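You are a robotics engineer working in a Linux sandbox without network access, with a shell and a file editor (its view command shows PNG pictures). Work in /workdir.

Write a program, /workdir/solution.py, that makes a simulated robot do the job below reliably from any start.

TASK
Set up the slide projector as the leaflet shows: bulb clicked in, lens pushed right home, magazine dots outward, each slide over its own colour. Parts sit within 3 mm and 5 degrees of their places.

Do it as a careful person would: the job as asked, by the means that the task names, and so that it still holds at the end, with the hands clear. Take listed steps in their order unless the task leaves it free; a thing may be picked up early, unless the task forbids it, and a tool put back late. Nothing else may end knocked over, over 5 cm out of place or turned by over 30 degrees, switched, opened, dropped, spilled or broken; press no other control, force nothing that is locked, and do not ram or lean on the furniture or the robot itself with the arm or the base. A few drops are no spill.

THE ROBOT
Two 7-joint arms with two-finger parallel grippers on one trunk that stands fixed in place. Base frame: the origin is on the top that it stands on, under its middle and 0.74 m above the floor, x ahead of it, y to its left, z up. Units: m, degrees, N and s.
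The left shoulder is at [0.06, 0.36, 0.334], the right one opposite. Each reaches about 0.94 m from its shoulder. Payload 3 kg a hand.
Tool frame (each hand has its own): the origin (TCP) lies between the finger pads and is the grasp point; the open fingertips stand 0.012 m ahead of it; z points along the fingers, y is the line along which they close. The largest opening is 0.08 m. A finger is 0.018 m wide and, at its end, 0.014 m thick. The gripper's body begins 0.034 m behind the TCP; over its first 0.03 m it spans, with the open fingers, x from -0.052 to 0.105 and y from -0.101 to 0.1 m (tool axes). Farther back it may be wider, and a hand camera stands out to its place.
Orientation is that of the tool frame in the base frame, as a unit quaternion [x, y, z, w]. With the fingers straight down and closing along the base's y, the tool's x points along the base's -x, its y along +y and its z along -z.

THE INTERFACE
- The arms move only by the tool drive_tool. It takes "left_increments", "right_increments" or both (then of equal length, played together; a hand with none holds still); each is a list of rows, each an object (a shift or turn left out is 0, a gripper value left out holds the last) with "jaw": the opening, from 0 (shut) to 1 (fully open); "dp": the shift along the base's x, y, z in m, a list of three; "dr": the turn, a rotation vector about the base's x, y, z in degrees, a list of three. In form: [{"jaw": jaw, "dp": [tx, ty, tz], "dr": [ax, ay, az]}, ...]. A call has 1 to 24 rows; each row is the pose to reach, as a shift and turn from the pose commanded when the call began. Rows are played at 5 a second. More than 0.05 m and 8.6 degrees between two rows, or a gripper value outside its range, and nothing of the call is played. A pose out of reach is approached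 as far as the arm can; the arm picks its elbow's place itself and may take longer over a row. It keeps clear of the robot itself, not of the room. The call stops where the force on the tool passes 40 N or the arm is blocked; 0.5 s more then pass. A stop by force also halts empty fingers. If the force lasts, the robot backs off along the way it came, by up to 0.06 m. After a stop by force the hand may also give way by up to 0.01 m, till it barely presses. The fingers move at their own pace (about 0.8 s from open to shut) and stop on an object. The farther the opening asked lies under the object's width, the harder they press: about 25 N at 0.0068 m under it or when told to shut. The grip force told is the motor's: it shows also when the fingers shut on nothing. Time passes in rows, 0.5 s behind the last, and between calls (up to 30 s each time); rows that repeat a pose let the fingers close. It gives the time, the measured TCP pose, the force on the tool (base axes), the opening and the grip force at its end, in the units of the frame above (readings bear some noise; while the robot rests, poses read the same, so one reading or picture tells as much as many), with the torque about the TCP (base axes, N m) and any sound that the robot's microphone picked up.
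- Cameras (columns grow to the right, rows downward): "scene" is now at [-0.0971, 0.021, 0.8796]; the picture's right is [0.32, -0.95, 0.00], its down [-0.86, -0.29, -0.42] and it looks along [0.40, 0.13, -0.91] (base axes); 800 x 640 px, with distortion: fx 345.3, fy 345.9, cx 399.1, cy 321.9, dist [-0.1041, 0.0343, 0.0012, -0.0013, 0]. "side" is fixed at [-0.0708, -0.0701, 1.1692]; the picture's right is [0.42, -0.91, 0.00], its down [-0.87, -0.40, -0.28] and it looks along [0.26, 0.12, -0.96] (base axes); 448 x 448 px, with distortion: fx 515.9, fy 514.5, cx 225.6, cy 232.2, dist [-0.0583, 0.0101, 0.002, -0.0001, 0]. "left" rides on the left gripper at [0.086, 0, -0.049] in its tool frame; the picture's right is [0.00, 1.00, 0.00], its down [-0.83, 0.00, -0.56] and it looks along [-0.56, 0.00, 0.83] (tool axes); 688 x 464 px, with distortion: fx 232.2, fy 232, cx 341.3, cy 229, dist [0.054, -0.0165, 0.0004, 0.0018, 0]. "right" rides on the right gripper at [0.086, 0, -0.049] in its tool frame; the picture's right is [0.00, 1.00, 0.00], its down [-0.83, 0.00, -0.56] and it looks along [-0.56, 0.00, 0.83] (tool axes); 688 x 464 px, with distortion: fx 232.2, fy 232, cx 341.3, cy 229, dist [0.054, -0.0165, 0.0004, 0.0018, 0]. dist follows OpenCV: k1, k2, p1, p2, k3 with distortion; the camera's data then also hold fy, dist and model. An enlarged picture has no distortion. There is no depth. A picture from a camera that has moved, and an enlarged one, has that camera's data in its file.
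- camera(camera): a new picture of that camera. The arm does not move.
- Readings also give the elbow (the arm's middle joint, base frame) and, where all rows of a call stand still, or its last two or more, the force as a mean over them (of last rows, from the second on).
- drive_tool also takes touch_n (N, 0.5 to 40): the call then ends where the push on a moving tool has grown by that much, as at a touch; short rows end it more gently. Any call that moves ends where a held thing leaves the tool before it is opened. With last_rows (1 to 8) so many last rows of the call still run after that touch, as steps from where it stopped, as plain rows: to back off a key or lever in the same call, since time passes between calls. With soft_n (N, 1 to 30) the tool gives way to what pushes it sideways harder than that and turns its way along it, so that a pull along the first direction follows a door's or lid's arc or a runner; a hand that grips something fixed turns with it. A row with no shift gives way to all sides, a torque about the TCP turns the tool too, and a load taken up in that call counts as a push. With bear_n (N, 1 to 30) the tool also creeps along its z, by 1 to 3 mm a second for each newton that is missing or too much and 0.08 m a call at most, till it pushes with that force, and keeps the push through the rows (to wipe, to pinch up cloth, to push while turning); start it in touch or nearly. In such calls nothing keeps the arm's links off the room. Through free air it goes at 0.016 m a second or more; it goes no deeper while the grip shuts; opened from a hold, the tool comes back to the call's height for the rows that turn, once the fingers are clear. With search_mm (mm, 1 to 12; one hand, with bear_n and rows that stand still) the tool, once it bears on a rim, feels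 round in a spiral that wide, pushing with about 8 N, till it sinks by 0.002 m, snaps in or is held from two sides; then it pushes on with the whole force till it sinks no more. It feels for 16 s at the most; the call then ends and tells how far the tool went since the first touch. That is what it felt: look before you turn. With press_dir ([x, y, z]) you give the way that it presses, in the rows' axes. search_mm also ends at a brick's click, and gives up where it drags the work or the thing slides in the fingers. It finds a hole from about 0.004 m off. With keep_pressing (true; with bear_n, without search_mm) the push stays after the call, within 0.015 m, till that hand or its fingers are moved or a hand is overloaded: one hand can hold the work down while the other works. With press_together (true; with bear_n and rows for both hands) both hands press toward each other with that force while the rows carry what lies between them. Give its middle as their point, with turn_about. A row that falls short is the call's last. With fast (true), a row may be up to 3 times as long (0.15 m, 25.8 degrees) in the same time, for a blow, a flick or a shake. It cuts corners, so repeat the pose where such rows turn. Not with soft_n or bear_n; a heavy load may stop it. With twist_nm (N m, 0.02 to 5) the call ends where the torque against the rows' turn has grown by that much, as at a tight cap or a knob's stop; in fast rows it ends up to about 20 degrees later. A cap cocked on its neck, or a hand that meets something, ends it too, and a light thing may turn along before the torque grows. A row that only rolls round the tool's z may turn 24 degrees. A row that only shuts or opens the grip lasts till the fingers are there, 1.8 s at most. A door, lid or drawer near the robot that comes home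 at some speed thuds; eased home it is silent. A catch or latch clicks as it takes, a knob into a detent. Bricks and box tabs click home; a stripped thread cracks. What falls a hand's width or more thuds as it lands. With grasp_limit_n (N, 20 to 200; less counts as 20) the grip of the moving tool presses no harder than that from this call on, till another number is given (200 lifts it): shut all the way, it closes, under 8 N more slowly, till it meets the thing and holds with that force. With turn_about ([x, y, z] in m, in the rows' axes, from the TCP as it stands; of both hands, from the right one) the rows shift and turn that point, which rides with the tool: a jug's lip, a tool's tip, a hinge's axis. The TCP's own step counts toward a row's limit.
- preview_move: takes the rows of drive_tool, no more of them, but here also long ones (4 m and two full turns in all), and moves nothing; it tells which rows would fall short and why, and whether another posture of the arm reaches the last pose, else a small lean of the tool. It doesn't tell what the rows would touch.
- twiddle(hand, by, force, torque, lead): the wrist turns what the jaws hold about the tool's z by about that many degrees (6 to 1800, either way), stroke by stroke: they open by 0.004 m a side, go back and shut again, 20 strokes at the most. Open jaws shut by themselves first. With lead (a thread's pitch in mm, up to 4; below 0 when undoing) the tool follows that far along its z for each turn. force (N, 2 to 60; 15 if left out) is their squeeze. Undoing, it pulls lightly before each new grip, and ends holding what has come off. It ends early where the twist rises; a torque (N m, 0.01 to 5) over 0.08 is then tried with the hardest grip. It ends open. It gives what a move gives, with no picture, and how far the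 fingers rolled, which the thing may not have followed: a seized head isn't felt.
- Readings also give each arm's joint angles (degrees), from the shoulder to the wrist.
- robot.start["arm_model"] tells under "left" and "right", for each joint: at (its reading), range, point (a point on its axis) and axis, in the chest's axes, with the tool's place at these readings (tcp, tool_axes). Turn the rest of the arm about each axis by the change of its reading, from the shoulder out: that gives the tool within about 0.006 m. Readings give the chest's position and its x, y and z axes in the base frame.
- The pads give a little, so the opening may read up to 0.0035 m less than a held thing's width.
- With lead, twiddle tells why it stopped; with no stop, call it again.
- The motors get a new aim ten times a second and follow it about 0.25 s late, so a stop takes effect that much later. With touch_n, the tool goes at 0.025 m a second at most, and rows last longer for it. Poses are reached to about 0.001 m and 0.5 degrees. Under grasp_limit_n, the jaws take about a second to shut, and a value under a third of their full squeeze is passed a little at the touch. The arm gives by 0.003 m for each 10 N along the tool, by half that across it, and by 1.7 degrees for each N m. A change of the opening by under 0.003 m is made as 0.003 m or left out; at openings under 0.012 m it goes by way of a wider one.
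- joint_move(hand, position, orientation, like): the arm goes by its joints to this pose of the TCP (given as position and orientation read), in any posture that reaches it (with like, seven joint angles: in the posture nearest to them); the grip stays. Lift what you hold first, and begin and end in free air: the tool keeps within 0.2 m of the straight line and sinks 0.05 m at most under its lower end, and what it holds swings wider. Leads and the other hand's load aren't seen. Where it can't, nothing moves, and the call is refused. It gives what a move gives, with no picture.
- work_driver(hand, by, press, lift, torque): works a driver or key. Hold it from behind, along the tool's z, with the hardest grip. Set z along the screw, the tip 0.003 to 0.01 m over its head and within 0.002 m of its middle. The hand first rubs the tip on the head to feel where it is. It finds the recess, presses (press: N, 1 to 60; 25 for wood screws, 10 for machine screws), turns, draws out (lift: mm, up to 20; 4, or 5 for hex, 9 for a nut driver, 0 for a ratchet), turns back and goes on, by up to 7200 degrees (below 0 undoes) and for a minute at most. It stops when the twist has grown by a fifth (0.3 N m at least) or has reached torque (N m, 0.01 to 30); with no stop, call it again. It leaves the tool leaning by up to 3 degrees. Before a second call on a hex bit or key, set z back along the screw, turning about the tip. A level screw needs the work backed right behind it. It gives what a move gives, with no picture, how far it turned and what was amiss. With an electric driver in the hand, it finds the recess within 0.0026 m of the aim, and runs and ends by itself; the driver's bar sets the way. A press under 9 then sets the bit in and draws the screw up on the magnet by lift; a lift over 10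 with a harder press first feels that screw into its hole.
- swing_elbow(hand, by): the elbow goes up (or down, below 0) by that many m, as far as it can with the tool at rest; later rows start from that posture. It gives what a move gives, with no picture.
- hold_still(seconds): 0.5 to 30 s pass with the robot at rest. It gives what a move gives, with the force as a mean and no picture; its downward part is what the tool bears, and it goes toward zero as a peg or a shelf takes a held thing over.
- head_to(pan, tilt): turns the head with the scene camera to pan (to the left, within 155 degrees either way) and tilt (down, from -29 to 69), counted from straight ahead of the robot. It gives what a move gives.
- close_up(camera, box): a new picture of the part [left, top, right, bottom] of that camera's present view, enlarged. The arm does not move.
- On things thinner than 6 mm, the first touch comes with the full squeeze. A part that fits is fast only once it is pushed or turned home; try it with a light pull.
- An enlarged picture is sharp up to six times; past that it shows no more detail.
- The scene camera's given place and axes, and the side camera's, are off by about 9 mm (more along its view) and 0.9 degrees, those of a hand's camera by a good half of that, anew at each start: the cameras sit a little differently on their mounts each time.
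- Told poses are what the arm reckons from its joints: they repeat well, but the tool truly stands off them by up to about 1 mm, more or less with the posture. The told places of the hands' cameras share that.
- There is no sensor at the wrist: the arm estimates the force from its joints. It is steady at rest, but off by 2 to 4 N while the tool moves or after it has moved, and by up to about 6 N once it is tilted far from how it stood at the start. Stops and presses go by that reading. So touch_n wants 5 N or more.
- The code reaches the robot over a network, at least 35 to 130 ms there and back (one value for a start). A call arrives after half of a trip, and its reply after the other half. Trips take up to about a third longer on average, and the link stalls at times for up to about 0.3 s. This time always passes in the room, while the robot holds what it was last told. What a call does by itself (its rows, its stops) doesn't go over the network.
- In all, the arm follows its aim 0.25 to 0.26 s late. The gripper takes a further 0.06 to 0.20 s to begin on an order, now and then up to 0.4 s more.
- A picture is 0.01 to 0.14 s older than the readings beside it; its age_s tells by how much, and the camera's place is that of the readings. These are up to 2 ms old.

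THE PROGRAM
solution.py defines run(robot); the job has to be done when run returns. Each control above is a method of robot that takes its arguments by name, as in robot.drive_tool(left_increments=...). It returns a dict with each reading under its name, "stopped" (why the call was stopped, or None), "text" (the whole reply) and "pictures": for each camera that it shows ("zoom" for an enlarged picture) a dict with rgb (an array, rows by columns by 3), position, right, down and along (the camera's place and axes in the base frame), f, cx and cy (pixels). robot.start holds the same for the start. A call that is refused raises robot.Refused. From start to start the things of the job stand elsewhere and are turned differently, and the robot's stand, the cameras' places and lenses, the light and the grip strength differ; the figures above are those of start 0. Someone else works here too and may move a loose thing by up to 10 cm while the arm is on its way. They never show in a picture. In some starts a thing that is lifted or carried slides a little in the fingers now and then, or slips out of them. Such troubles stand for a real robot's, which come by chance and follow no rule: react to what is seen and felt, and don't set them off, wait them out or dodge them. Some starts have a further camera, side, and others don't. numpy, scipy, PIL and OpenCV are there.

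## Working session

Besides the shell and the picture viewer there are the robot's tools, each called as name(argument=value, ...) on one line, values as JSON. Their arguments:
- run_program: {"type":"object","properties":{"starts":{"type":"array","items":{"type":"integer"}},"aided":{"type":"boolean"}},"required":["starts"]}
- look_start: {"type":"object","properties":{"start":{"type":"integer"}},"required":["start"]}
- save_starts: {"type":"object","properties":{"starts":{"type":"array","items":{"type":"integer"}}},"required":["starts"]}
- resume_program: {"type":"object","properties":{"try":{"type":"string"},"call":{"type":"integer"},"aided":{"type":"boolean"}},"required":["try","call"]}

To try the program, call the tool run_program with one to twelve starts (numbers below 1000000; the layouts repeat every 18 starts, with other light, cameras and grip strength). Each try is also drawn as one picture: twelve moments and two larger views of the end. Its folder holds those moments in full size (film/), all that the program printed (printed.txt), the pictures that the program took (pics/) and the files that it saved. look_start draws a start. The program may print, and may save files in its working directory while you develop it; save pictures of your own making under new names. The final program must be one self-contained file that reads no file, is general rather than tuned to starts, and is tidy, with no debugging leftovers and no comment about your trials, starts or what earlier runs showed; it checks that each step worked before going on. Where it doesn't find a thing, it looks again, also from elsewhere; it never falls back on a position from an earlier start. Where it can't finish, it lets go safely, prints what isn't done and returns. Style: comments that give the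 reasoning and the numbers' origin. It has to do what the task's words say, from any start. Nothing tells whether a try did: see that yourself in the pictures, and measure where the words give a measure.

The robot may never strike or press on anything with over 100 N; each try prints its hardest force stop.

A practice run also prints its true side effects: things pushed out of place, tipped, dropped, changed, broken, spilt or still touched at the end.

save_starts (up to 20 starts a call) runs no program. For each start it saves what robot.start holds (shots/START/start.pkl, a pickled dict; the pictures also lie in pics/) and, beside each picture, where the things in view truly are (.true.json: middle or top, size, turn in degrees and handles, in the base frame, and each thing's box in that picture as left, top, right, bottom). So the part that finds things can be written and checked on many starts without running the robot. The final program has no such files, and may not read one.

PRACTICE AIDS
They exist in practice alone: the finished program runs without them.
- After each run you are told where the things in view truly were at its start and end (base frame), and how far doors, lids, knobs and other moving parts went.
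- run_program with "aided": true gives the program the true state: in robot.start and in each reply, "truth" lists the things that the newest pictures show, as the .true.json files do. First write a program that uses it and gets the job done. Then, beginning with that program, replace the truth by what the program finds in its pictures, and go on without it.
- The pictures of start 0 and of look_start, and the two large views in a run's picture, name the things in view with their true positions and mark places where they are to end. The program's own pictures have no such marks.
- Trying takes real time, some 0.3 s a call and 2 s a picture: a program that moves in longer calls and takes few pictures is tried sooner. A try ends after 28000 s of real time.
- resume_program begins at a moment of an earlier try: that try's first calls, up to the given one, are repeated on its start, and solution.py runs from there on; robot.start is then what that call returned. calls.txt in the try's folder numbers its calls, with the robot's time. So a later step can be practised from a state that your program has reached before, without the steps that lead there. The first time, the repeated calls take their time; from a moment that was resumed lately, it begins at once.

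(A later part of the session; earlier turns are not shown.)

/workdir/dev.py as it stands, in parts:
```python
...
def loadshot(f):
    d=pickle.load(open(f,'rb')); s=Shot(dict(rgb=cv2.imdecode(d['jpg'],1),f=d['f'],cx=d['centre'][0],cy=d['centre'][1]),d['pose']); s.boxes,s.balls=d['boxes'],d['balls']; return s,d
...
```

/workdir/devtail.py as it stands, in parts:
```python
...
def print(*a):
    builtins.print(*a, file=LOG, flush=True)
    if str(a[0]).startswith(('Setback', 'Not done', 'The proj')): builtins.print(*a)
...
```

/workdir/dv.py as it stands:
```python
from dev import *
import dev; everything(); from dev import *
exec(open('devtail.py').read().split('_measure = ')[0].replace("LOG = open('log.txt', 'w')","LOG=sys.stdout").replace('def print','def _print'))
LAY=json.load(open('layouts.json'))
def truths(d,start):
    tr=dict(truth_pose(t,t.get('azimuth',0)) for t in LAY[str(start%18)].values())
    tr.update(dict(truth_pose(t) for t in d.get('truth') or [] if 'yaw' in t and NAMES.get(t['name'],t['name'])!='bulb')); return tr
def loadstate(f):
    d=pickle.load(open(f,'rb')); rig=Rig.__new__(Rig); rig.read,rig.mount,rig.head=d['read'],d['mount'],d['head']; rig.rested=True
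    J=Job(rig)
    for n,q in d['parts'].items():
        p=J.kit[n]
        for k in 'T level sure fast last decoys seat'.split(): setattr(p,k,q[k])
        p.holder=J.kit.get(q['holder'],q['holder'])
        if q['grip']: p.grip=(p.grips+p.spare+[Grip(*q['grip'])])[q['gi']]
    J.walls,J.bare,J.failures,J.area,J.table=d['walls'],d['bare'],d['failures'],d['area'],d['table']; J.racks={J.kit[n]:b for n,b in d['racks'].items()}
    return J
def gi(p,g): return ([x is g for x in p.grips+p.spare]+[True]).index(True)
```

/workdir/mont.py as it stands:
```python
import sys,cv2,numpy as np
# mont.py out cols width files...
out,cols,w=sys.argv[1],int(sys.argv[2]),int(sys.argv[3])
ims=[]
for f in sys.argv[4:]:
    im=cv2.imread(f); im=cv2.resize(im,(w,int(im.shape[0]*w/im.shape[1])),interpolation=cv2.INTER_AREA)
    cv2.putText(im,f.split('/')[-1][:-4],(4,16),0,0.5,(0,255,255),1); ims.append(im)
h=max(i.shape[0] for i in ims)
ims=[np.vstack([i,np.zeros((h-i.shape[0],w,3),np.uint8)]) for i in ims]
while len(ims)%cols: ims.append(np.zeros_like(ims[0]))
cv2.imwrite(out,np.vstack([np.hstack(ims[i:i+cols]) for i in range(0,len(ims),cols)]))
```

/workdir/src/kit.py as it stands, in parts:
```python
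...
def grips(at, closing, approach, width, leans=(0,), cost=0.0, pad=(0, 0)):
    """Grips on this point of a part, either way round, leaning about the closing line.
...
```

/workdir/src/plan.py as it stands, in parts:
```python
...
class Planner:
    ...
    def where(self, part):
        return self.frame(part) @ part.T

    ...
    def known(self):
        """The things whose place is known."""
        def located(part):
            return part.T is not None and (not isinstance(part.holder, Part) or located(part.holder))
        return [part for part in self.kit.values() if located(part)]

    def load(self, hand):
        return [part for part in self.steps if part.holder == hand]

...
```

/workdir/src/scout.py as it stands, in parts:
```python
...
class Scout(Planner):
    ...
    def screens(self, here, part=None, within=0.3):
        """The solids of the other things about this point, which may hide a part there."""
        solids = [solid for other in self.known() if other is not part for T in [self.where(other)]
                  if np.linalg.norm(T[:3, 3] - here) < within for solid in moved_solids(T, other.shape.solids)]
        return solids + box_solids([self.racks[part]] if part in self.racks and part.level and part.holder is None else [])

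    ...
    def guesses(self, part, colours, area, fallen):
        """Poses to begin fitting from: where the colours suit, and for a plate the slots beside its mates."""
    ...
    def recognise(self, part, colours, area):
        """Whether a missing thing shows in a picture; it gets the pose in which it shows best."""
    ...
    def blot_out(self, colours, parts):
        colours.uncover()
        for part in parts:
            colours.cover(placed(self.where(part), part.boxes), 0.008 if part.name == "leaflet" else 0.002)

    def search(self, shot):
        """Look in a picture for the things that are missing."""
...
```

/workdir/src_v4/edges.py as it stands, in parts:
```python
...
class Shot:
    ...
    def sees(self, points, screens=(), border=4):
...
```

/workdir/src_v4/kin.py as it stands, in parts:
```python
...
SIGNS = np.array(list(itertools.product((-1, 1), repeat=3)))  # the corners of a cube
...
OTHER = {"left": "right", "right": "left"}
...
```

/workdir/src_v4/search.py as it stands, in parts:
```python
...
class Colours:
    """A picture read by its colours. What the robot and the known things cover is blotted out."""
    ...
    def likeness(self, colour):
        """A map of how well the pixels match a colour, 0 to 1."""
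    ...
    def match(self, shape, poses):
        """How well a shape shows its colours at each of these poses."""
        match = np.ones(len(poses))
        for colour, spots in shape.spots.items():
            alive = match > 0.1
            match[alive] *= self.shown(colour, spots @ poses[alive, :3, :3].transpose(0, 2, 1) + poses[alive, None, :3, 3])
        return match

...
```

View /workdir/v/a.png

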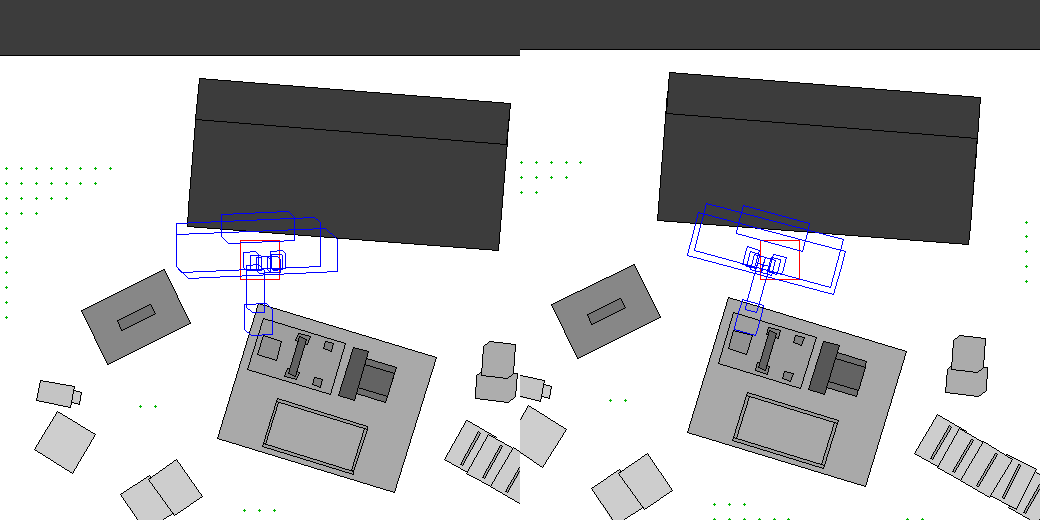

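View /workdir/v/b.png

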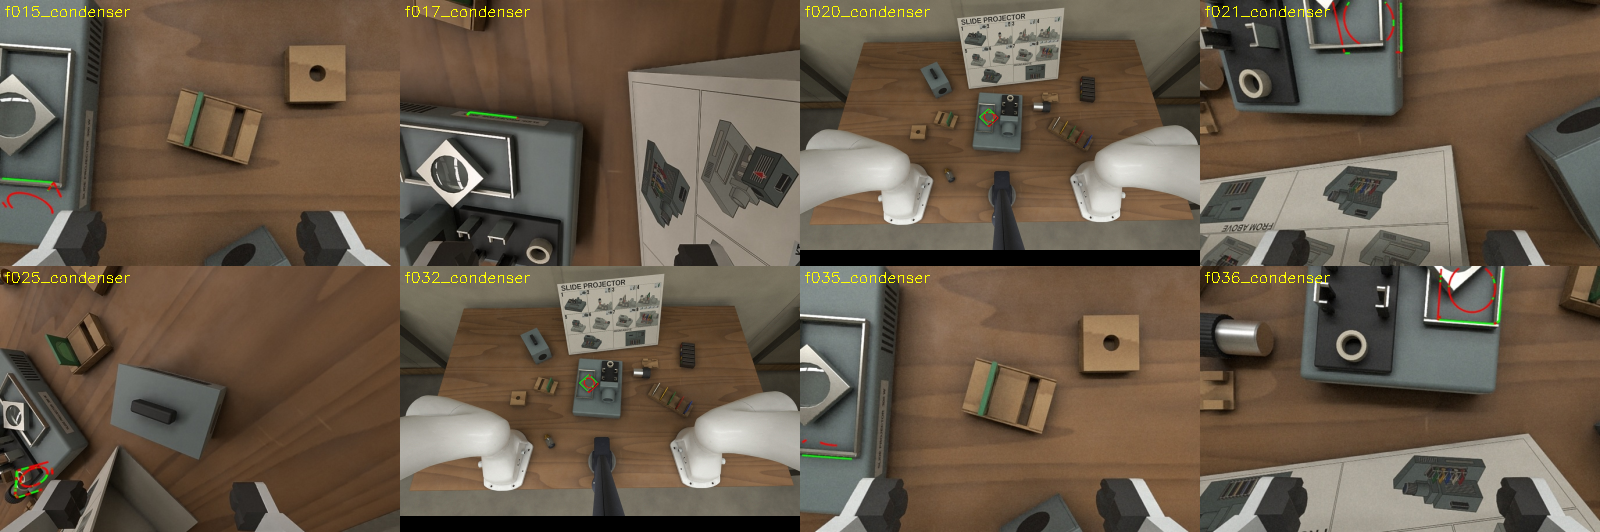

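```bash
cd /workdir && grep -v "overview\|survey\|recover" runs/050_start251/log.txt | sed -e 's/  */ /g' | cut -c1-150 | awk '/DROP/{n++} n>=2' | head -24; cat > t65.py <<'E'
from dv import *
import sys
J=loadstate(sorted(glob.glob('runs/050_start251/s*.pkl'))[3]); p=J.kit['condenser']
for n in sys.argv[1:]:
    shot,d=loadshot(glob.glob(f'runs/050_start251/f{n}*.pkl')[0]); c=Colours(shot)
    J.blot_out(c,[o for o in J.known() if isinstance(o,Plate) or o.name=='leaflet'])
    p.T=None; p.holder=None; p.decoys=[]
    g=J.guesses(p,c,J.area,True)
    print(n,[(np.round(T[:3,3]*1000).astype(int).tolist(),round(float(c.match(p.shape,T[None])[0]),2)) for T in g[:16]])
    cv2.imwrite(f'v/l{n}.png',np.hstack([shot.rgb[...,::-1],np.dstack([c.likeness('grey')*255]*3).astype(np.uint8)]))
E
OMP_NUM_THREADS=1 python3 t65.py 017 021 025; python3 mont.py v/a.png 2 800 v/l017.png v/l021.png v/l025.png
```

```text
 DROP condenser [325. 41. 229.]
Setback: dropped on purpose.
 f010_condenser climb12 w0.006 found 0.41 share 0.89 moved [ 64.7 -161. -25.1] [-45.3 46.4 -91. ] vs truth [ 65.1 -115.3 18.4]
 look_out condenser t 142 real 220
 f011_condenser climb12 w0.043 found 0.73 share 0.27 moved [59.5 96.4 3. ] [-97.9 94.7 108.8] vs truth [ 61.8 26.8 -21. ]
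 look_out condenser t 165 real 243
 f012_condenser climb5 w0.006 found 0.44 share 0.40 moved [8.5 5.7 0.1] [ 0. 0. -19.3] vs truth [-282.7 -90.8 -30.9]
 f013_condenser climb12 w0.048 found 0.92 share 0.15 moved [ 0.3 -1.2 -4.5] [2.8 0.5 0. ] vs truth [ 16.9 -126.8 -48.5]
 look_out condenser t 175 real 274
 f014_condenser climb12 w0.026 found 0.97 share 0.14 moved [-49.9 79.3 -92.5] [-23.9 26.5 -85.3] vs truth [ 37.2 57.4 -58.5]
 look_out condenser t 200 real 302
 f015_condenser climb12 w0.001 found 0.36 share 0.41 moved [ 81.3 13.1 -33.9] [ 56.8 -6.7 168.6] vs truth [ 82. 9.4 -11.9]
 look_out condenser t 211 real 316
 f016_condenser climb5 w0.011 found 0.46 share 0.79 moved [-1.2 -8. 0. ] [-0. -0. 3.] vs truth [210.5 95.4 -31. ]
 f017_condenser climb12 w0.015 found 0.86 share 0.18 moved [ 22.3 53.6 -20.1] [-72.3 75.3 136.2] vs truth [ 29.2 25.4 -44.1]
 tilts [('condenser lens', 83, [304, 51, 61]), ('heat filter', 0, [309, 213, 30])]
== install condenser t 227 real 342
 inspect condenser t 227 real 342
 f018_condenser climb12 w0.010 found 0.37 share 1.00 moved [-4. 4.6 -0.7] [-13.4 17.6 -4.6] vs truth [206.5 100. -31.6]
 f019_condenser climb12 w0.015 found 0.53 share 0.65 moved [ 70.9 -132.8 -7.7] [-109.4 64.7 -63. ] vs truth [201.9 91.7 -31.7]
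Setback: the condenser isn't where it was.
 f020_condenser climb12 w0.083 found 0.46 share 1.00 moved [-165.5 396.1 58.1] [-69.5 14.6 26.8] vs truth [-17.8 -4.5 34.1]
 look_out condenser t 265 real 405
 f021_condenser climb12 w0.021 found 0.45 share 0.47 moved [-33.3 106.5 18.9] [-68.2 75. 129.3] vs truth [45.4 30.4 -5.1]
017 [([310, 22, 37], 0.69), ([360, 70, 5], 0.82), ([338, 72, 5], 0.8), ([308, 75, 5], 0.77), ([373, 71, 87], 0.77), ([360, 86, 55], 0.57), ([325, 84, 17], 0.78), ([346, 82, 17], 0.78), ([214, 61, 5], 0.7), ([382, -26, 37], 0.72), ([406, 23, 87], 0.71), ([303, 45, 37], 0.65), ([265, 88, 55], 0.68), ([373, 100, 115], 0.69), ([335, 36, 37], 0.7), ([410, 88, 115], 0.69)]
021 [([383, -24, 37], 0.9), ([367, 81, 55], 0.87), ([344, 83, 55], 0.85), ([344, 73, 5], 0.84), ([361, 87, 83], 0.83), ([380, 70, 5], 0.82), ([373, 102, 77], 0.81), ([357, 21, 87], 0.7), ([409, -67, 37], 0.8), ([414, -57, 37], 0.81), ([355, -23, 37], 0.74), ([404, 21, 115], 0.8), ([351, 93, 27], 0.78), ([382, 86, 83], 0.8), ([406, -10, 87], 0.81), ([395, -113, 5], 0.77)]
025 [([432, 21, 87], 0.92), ([391, -104, 37], 0.87), ([383, -73, 37], 0.83), ([330, -53, 37], 0.85), ([377, -39, 37], 0.83), ([416, 115, 115], 0.75), ([423, 229, 27], 0.77), ([392, 57, 87], 0.81), ([424, 42, 87], 0.7), ([191, 1, 5], 0.69), ([412, 248, 27], 0.77), ([264, 66, 55], 0.74), ([444, 68, 105], 0.81), ([421, 67, 87], 0.73), ([466, 217, 37], 0.75), ([431, 22, 87], 0.75)]
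```

View /workdir/v/a.png

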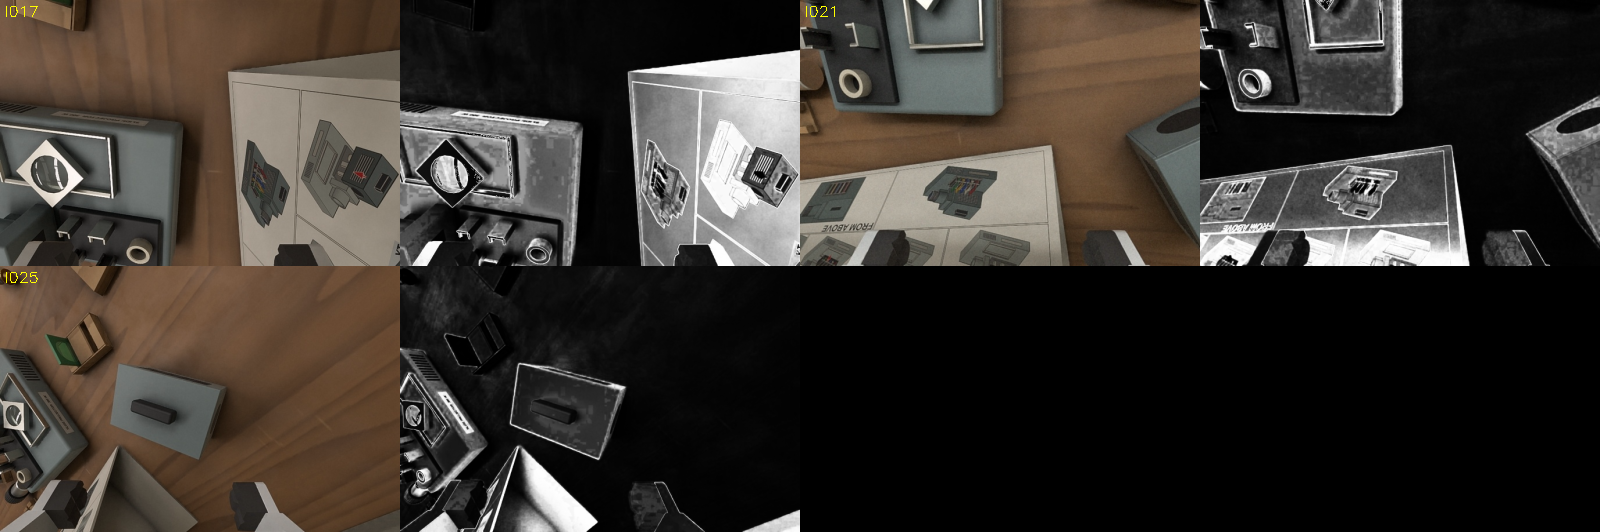

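```bash
cd /workdir && for d in runs/0{2[5-9],3[0-9],4[1-4]}_*; do [ -f $d/log.txt ] || continue; echo "$d $(grep -c . $d/log.txt) $(tail -1 $d/log.txt | cut -c1-40)"; done | awk '$2>100' | wc -l; for d in runs/0{2[5-9],3[0-9],4[1-4]}_*; do [ -f $d/log.txt ] || continue; grep -H "left the\|no longer\|slipped out\|thud" $d/log.txt | sed -e 's/  */ /g; s/runs.//; s/.log.txt//' | cut -c1-150; done | head -60
```

```text
65
028_start2: > drive_tool 353.1 stopped in row 8 (right hand): the held thing left the tool; the commanded pose is now the measured one
028_start2:Setback: the right hand didn't get there: stopped in row 8 (right hand): the held thing left the tool; the commanded pose is now the measur
028_start6: > joint_move 609.2 heard: thud
028_start6: > joint_move 609.2 stopped (left hand): the held thing left the tool; the commanded pose is now the measured one
028_start6:Setback: the left arm didn't get there: stopped (left hand): the held thing left the tool; the commanded pose is now the measured one.
028_start6: > joint_move 1011.5 heard: thud
028_start6: > joint_move 1011.5 stopped (left hand): the held thing left the tool; the commanded pose is now the measured one
028_start6:Setback: the green slide has slipped out.
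028_start6: > joint_move 1514.0 heard: thud
028_start6: > joint_move 1514.0 stopped (left hand): the held thing left the tool; the commanded pose is now the measured one
028_start6:Setback: the right arm didn't get there: stopped (left hand): the held thing left the tool; the commanded pose is now the measured one.
030_start16: > drive_tool 206.0 stopped in row 6 (right hand): the held thing left the tool; the commanded pose is now the measured one
030_start16:Setback: the right hand didn't get there: stopped in row 6 (right hand): the held thing left the tool; the commanded pose is now the measu
030_start16: > joint_move 258.2 heard: thud
030_start16: > joint_move 258.2 stopped (right hand): the held thing left the tool; the commanded pose is now the measured one
030_start16:Setback: the right arm didn't get there: stopped (right hand): the held thing left the tool; the commanded pose is now the measured one.
030_start17: > drive_tool 486.3 stopped in row 7 (left hand): the held thing left the tool; the commanded pose is now the measured one
030_start17:Setback: the left hand didn't get there: stopped in row 7 (left hand): the held thing left the tool; the commanded pose is now the measure
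030_start17: > drive_tool 653.2 stopped in row 8 (right hand): the held thing left the tool; the commanded pose is now the measured one
030_start17:Setback: the right hand didn't get there: stopped in row 8 (right hand): the held thing left the tool; the commanded pose is now the measu
030_start17: > drive_tool 708.0 stopped in row 5 (right hand): the held thing left the tool; the commanded pose is now the measured one
030_start17:Setback: the right hand didn't get there: stopped in row 5 (right hand): the held thing left the tool; the commanded pose is now the measu
031_start17: > joint_move 392.6 stopped (right hand): the held thing left the tool; the commanded pose is now the measured one
031_start17:Setback: the right arm didn't get there: stopped (right hand): the held thing left the tool; the commanded pose is now the measured one.
031_start17: > joint_move 652.9 heard: thud
031_start17: > joint_move 652.9 stopped (left hand): the held thing left the tool; the commanded pose is now the measured one
031_start17:Setback: the left arm didn't get there: stopped (left hand): the held thing left the tool; the commanded pose is now the measured one.
032_start14: > joint_move 230.4 stopped (right hand): the held thing left the tool; the commanded pose is now the measured one
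032_start14:Setback: the right arm didn't get there: stopped (right hand): the held thing left the tool; the commanded pose is now the measured one.
032_start14: > drive_tool 431.1 stopped in row 7 (right hand): the held thing left the tool; the commanded pose is now the measured one
032_start14:Setback: the right hand didn't get there: stopped in row 7 (right hand): the held thing left the tool; the commanded pose is now the measu
033_start57: > drive_tool 795.1 stopped in row 8 (left hand): the held thing left the tool; the commanded pose is now the measured one
033_start57:Setback: the left hand didn't get there: stopped in row 8 (left hand): the held thing left the tool; the commanded pose is now the measure
033_start6: > hold_still 625.3 heard: thud
033_start6:Setback: the blue slide has slipped out.
033_start6: > joint_move 625.9 stopped (right hand): the held thing left the tool; the commanded pose is now the measured one
033_start6:Setback: the right arm didn't get there: stopped (right hand): the held thing left the tool; the commanded pose is now the measured one.
034_start170: > drive_tool 293.4 stopped in row 8 (right hand): the held thing left the tool; the commanded pose is now the measured one
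034_start170:Setback: the right hand didn't get there: stopped in row 8 (right hand): the held thing left the tool; the commanded pose is now the meas
034_start57: > joint_move 359.7 stopped (right hand): the held thing left the tool; the commanded pose is now the measured one
034_start57:Setback: the right arm didn't get there: stopped (right hand): the held thing left the tool; the commanded pose is now the measured one.
042_start207: > joint_move 706.0 heard: thud
042_start207: > joint_move 706.0 stopped (left hand): the held thing left the tool; the commanded pose is now the measured one
042_start207:Setback: the green slide has slipped out.
044_start219: > drive_tool 729.9 heard: thud
044_start219: > drive_tool 729.9 stopped in row 18 (left hand): the held thing left the tool; the commanded pose is now the measured one
044_start219:Setback: the left arm didn't get there: stopped in row 18 (left hand): the held thing left the tool; the commanded pose is now the measur
044_start220: > drive_tool 275.8 stopped in row 6 (right hand): the held thing left the tool; the commanded pose is now the measured one
044_start220:Setback: the right hand didn't get there: stopped in row 6 (right hand): the held thing left the tool; the commanded pose is now the meas
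044_start221: > drive_tool 698.5 stopped in row 8 (left hand): the held thing left the tool; the commanded pose is now the measured one
044_start221:Setback: the left hand didn't get there: stopped in row 8 (left hand): the held thing left the tool; the commanded pose is now the measur
044_start221: > drive_tool 770.3 stopped in row 8 (left hand): the held thing left the tool; the commanded pose is now the measured one
044_start221:Setback: the left hand didn't get there: stopped in row 8 (left hand): the held thing left the tool; the commanded pose is now the measur
044_start232: > drive_tool 311.1 stopped in row 7 (right hand): the held thing left the tool; the commanded pose is now the measured one
044_start232:Setback: the right hand didn't get there: stopped in row 7 (right hand): the held thing left the tool; the commanded pose is now the meas
```

```bash
cd /workdir && cat > t66.py <<'E'
# offline test of finding fallen parts
from dv import *
import re,multiprocessing as mp
def cases(pats):
    out=[]
    for d in sorted(sum((glob.glob('runs/'+p) for p in pats),[])):
        states=sorted(glob.glob(d+'/s*.pkl')); k=0; seen=[]
        for l in open(d+'/log.txt'):
            m=re.match(r'\s*f(\d+)_(\S+) climb12 .*vs truth \[(.*)\]',l)
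            if not m: continue
            n=int(m[1]); st=[s for s in states if int(s[-7:-4])<n]
            if not st: continue
            f=glob.glob(f'{d}/f{m[1]}_*.pkl')[0]; D=pickle.load(open(f,'rb'))
            tr=D['T'][:3,3]-np.array(m[3].split(),float)/1000
            key=(D['part'],*np.round(tr*50),*np.round(D['pose'][:3,3]*30),round(D['f']/200))
            if key in seen: continue
            seen.append(key); out.append((f,st[-1],tr))
    return out
def one(c):
    f,st,tr=c; shot,D=loadshot(f); J=loadstate(st); p=J.kit[D['part']]
    if p.T is not None: p.last=J.where(p)
    p.T=p.holder=None; p.decoys=[]; p.grip=p.grips[0]
    vis=shot.sees(tr+SIGNS*[0.018,0.018,0]+[0,0,0.006],J.screens(tr,p)).mean()
    if vis<0.7: return None
    for o in J.kit.values():
        if o.holder in OTHER: o.T=o.holder=None
    t=time.time(); ok=J.recognise(p,Colours(shot),J.area)
    e=np.linalg.norm(p.T[:3,3]-tr)*1000 if ok else np.nan
    return f[5:-4],p.name,shot.size[0]>1000,e,time.time()-t,tr
if __name__=='__main__':
    C=cases(sys.argv[2:]); C=[c for c in C if re.search(sys.argv[1],c[0])]
    per={}
    C=[c for c in C if per.__setitem__(k:=(c[0][:18],*np.round(c[2]*50)),per.get(k,0)+1) or per[k]<=12]
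    print(len(C))
    with mp.Pool(2) as P: R=[r for r in P.map(one,C,1) if r]
    for head in (True,False):
        e=np.array([r[3] for r in R if r[2]==head]); print('head' if head else 'hand',len(e),'right',(e<8).sum(),'near',((e>=8)&(e<45)).sum(),'wrong',(e>=45).sum(),'none',np.isnan(e).sum(),'t %.1f'%np.mean([r[4] for r in R if r[2]==head]))
    print('; '.join('%s%s %.0f'%(r[0][:3]+r[0][9:17],'H'*int(r[2]),r[3]) for r in R if not r[3]<8))
E
time OMP_NUM_THREADS=1 python3 t66.py 'condenser|white' '046_*' '049_*' '050_*'
```

```text
94
head 11 right 4 near 0 wrong 0 none 7 t 7.8
hand 59 right 19 near 4 wrong 3 none 33 t 5.4
046239/f007 nan; 046239/f008 nan; 046239/f028 nan; 046239/f029 385; 046239/f039 nan; 046239/f105 nan; 046239/f111 87; 046242/f007H nan; 046242/f008 nan; 046242/f010 nan; 046242/f014 nan; 046242/f022 42; 046243/f005H nan; 046243/f006 nan; 046243/f008 nan; 046243/f014 nan; 046243/f016 nan; 046246/f005H nan; 046246/f007 nan; 046246/f010 15; 046246/f014 nan; 049243/f018 nan; 049243/f020 24; 049243/f022 nan; 049243/f024 nan; 049243/f025H nan; 049243/f027 nan; 049243/f029 11; 049243/f030 nan; 049243/f076 nan; 049243/f080 nan; 049243/f082 nan; 049243/f084 nan; 049243/f087 nan; 049243/f089 nan; 050250/f023H nan; 050250/f025 nan; 050250/f029 nan; 050251/f004H nan; 050251/f007 nan; 050251/f010H nan; 050251/f011 nan; 050251/f013 nan; 050251/f014 nan; 050251/f017 223; 050251/f025 nan; 050251/f027 nan
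real	3m43.895s
user	7m16.441s
sys	0m1.569s
```

```bash
cd /workdir && ls && wc -l src/*.py && cat build.py && ls runs | tail -20
```

```text
a.py
az.json
ba.py
build.py
cache
dev.py
devtail.py
dropper.py
dump.py
dv.py
e1.py
e2.py
e3.py
e4.py
e5.py
e6.py
ed.py
ends.pkl
ex.py
feet_med.pkl
footdata.pkl
good_v4.py
layouts.json
lg.sh
m.jpg
m_fing.py
m_parts.py
m_proj.pkl
m_proj.py
m_proj2.pkl
m_proj2.py
measure.py
mkdrop.sh
mkres.py
mont.py
mounts.pkl
o1.txt
o2.txt
old_job.txt
pics
probe.py
rect.py
runs
s1
s2
scene_true.pkl
shots
show.py
solution.py
src
src_v1
src_v2
src_v3
src_v4
st5.py
start0
stats.py
summ.py
sv.py
t10.py
t11.py
t12.py
t13.py
t14.py
t15.py
t16.py
t17.py
t18.py
t19.py
t2.py
t20.py
t21.py
t22.py
t23.py
t24.py
t25.py
t26.py
t27.py
t28.py
t29.py
t3.py
t30.py
t31.py
t32.py
t33.py
t34.py
t35.py
t36.py
t37.py
t38.py
t39.py
t4.py
t40.py
t41.py
t42.py
t43.py
t44.py
t45.py
t46.py
t47.py
t48.py
t49.py
t5.py
t50.py
t51.py
t52.py
t52.txt
t53.py
t54.py
t55.py
t56.py
t57.py
t6.py
t60.py
t61.py
t62.py
t63.py
t64.py
t65.py
t66.py
t7.py
t8.py
t9.py
t_kin.py
t_plan.py
topview.py
v
x1.py
x10.py
x2.py
x3.py
x4.py
x5.py
x6.py
x7.py
x8.py
x9.py
   283 src/edges.py
    13 src/head.py
   479 src/job.py
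   153 src/kin.py
   164 src/kit.py
   189 src/parts.py
   309 src/plan.py
   174 src/rig.py
   272 src/room.py
   396 src/scout.py
   133 src/search.py
  2565 total
import sys,json,glob
mods='head kin room edges parts search rig kit plan scout job'.split()
src=''.join(open(f'src/{m}.py').read() for m in mods)
def load(s): return json.load(open('layouts.json'))[str(s)]
for tail in sys.argv[1:]:
    src+=open(tail).read().replace('%LAYOUT%',repr({s:load(s) for s in range(18)}))
open('solution.py','w').write(src)
045_start238
045_start240
045_start241
046_start236
046_start239
046_start242
046_start243
046_start245
046_start246
047_start301
047_start302
047_start303
048_start246
049_start243
050_start250
050_start251
050_start252
050_start253
050_start254
050_start255
```

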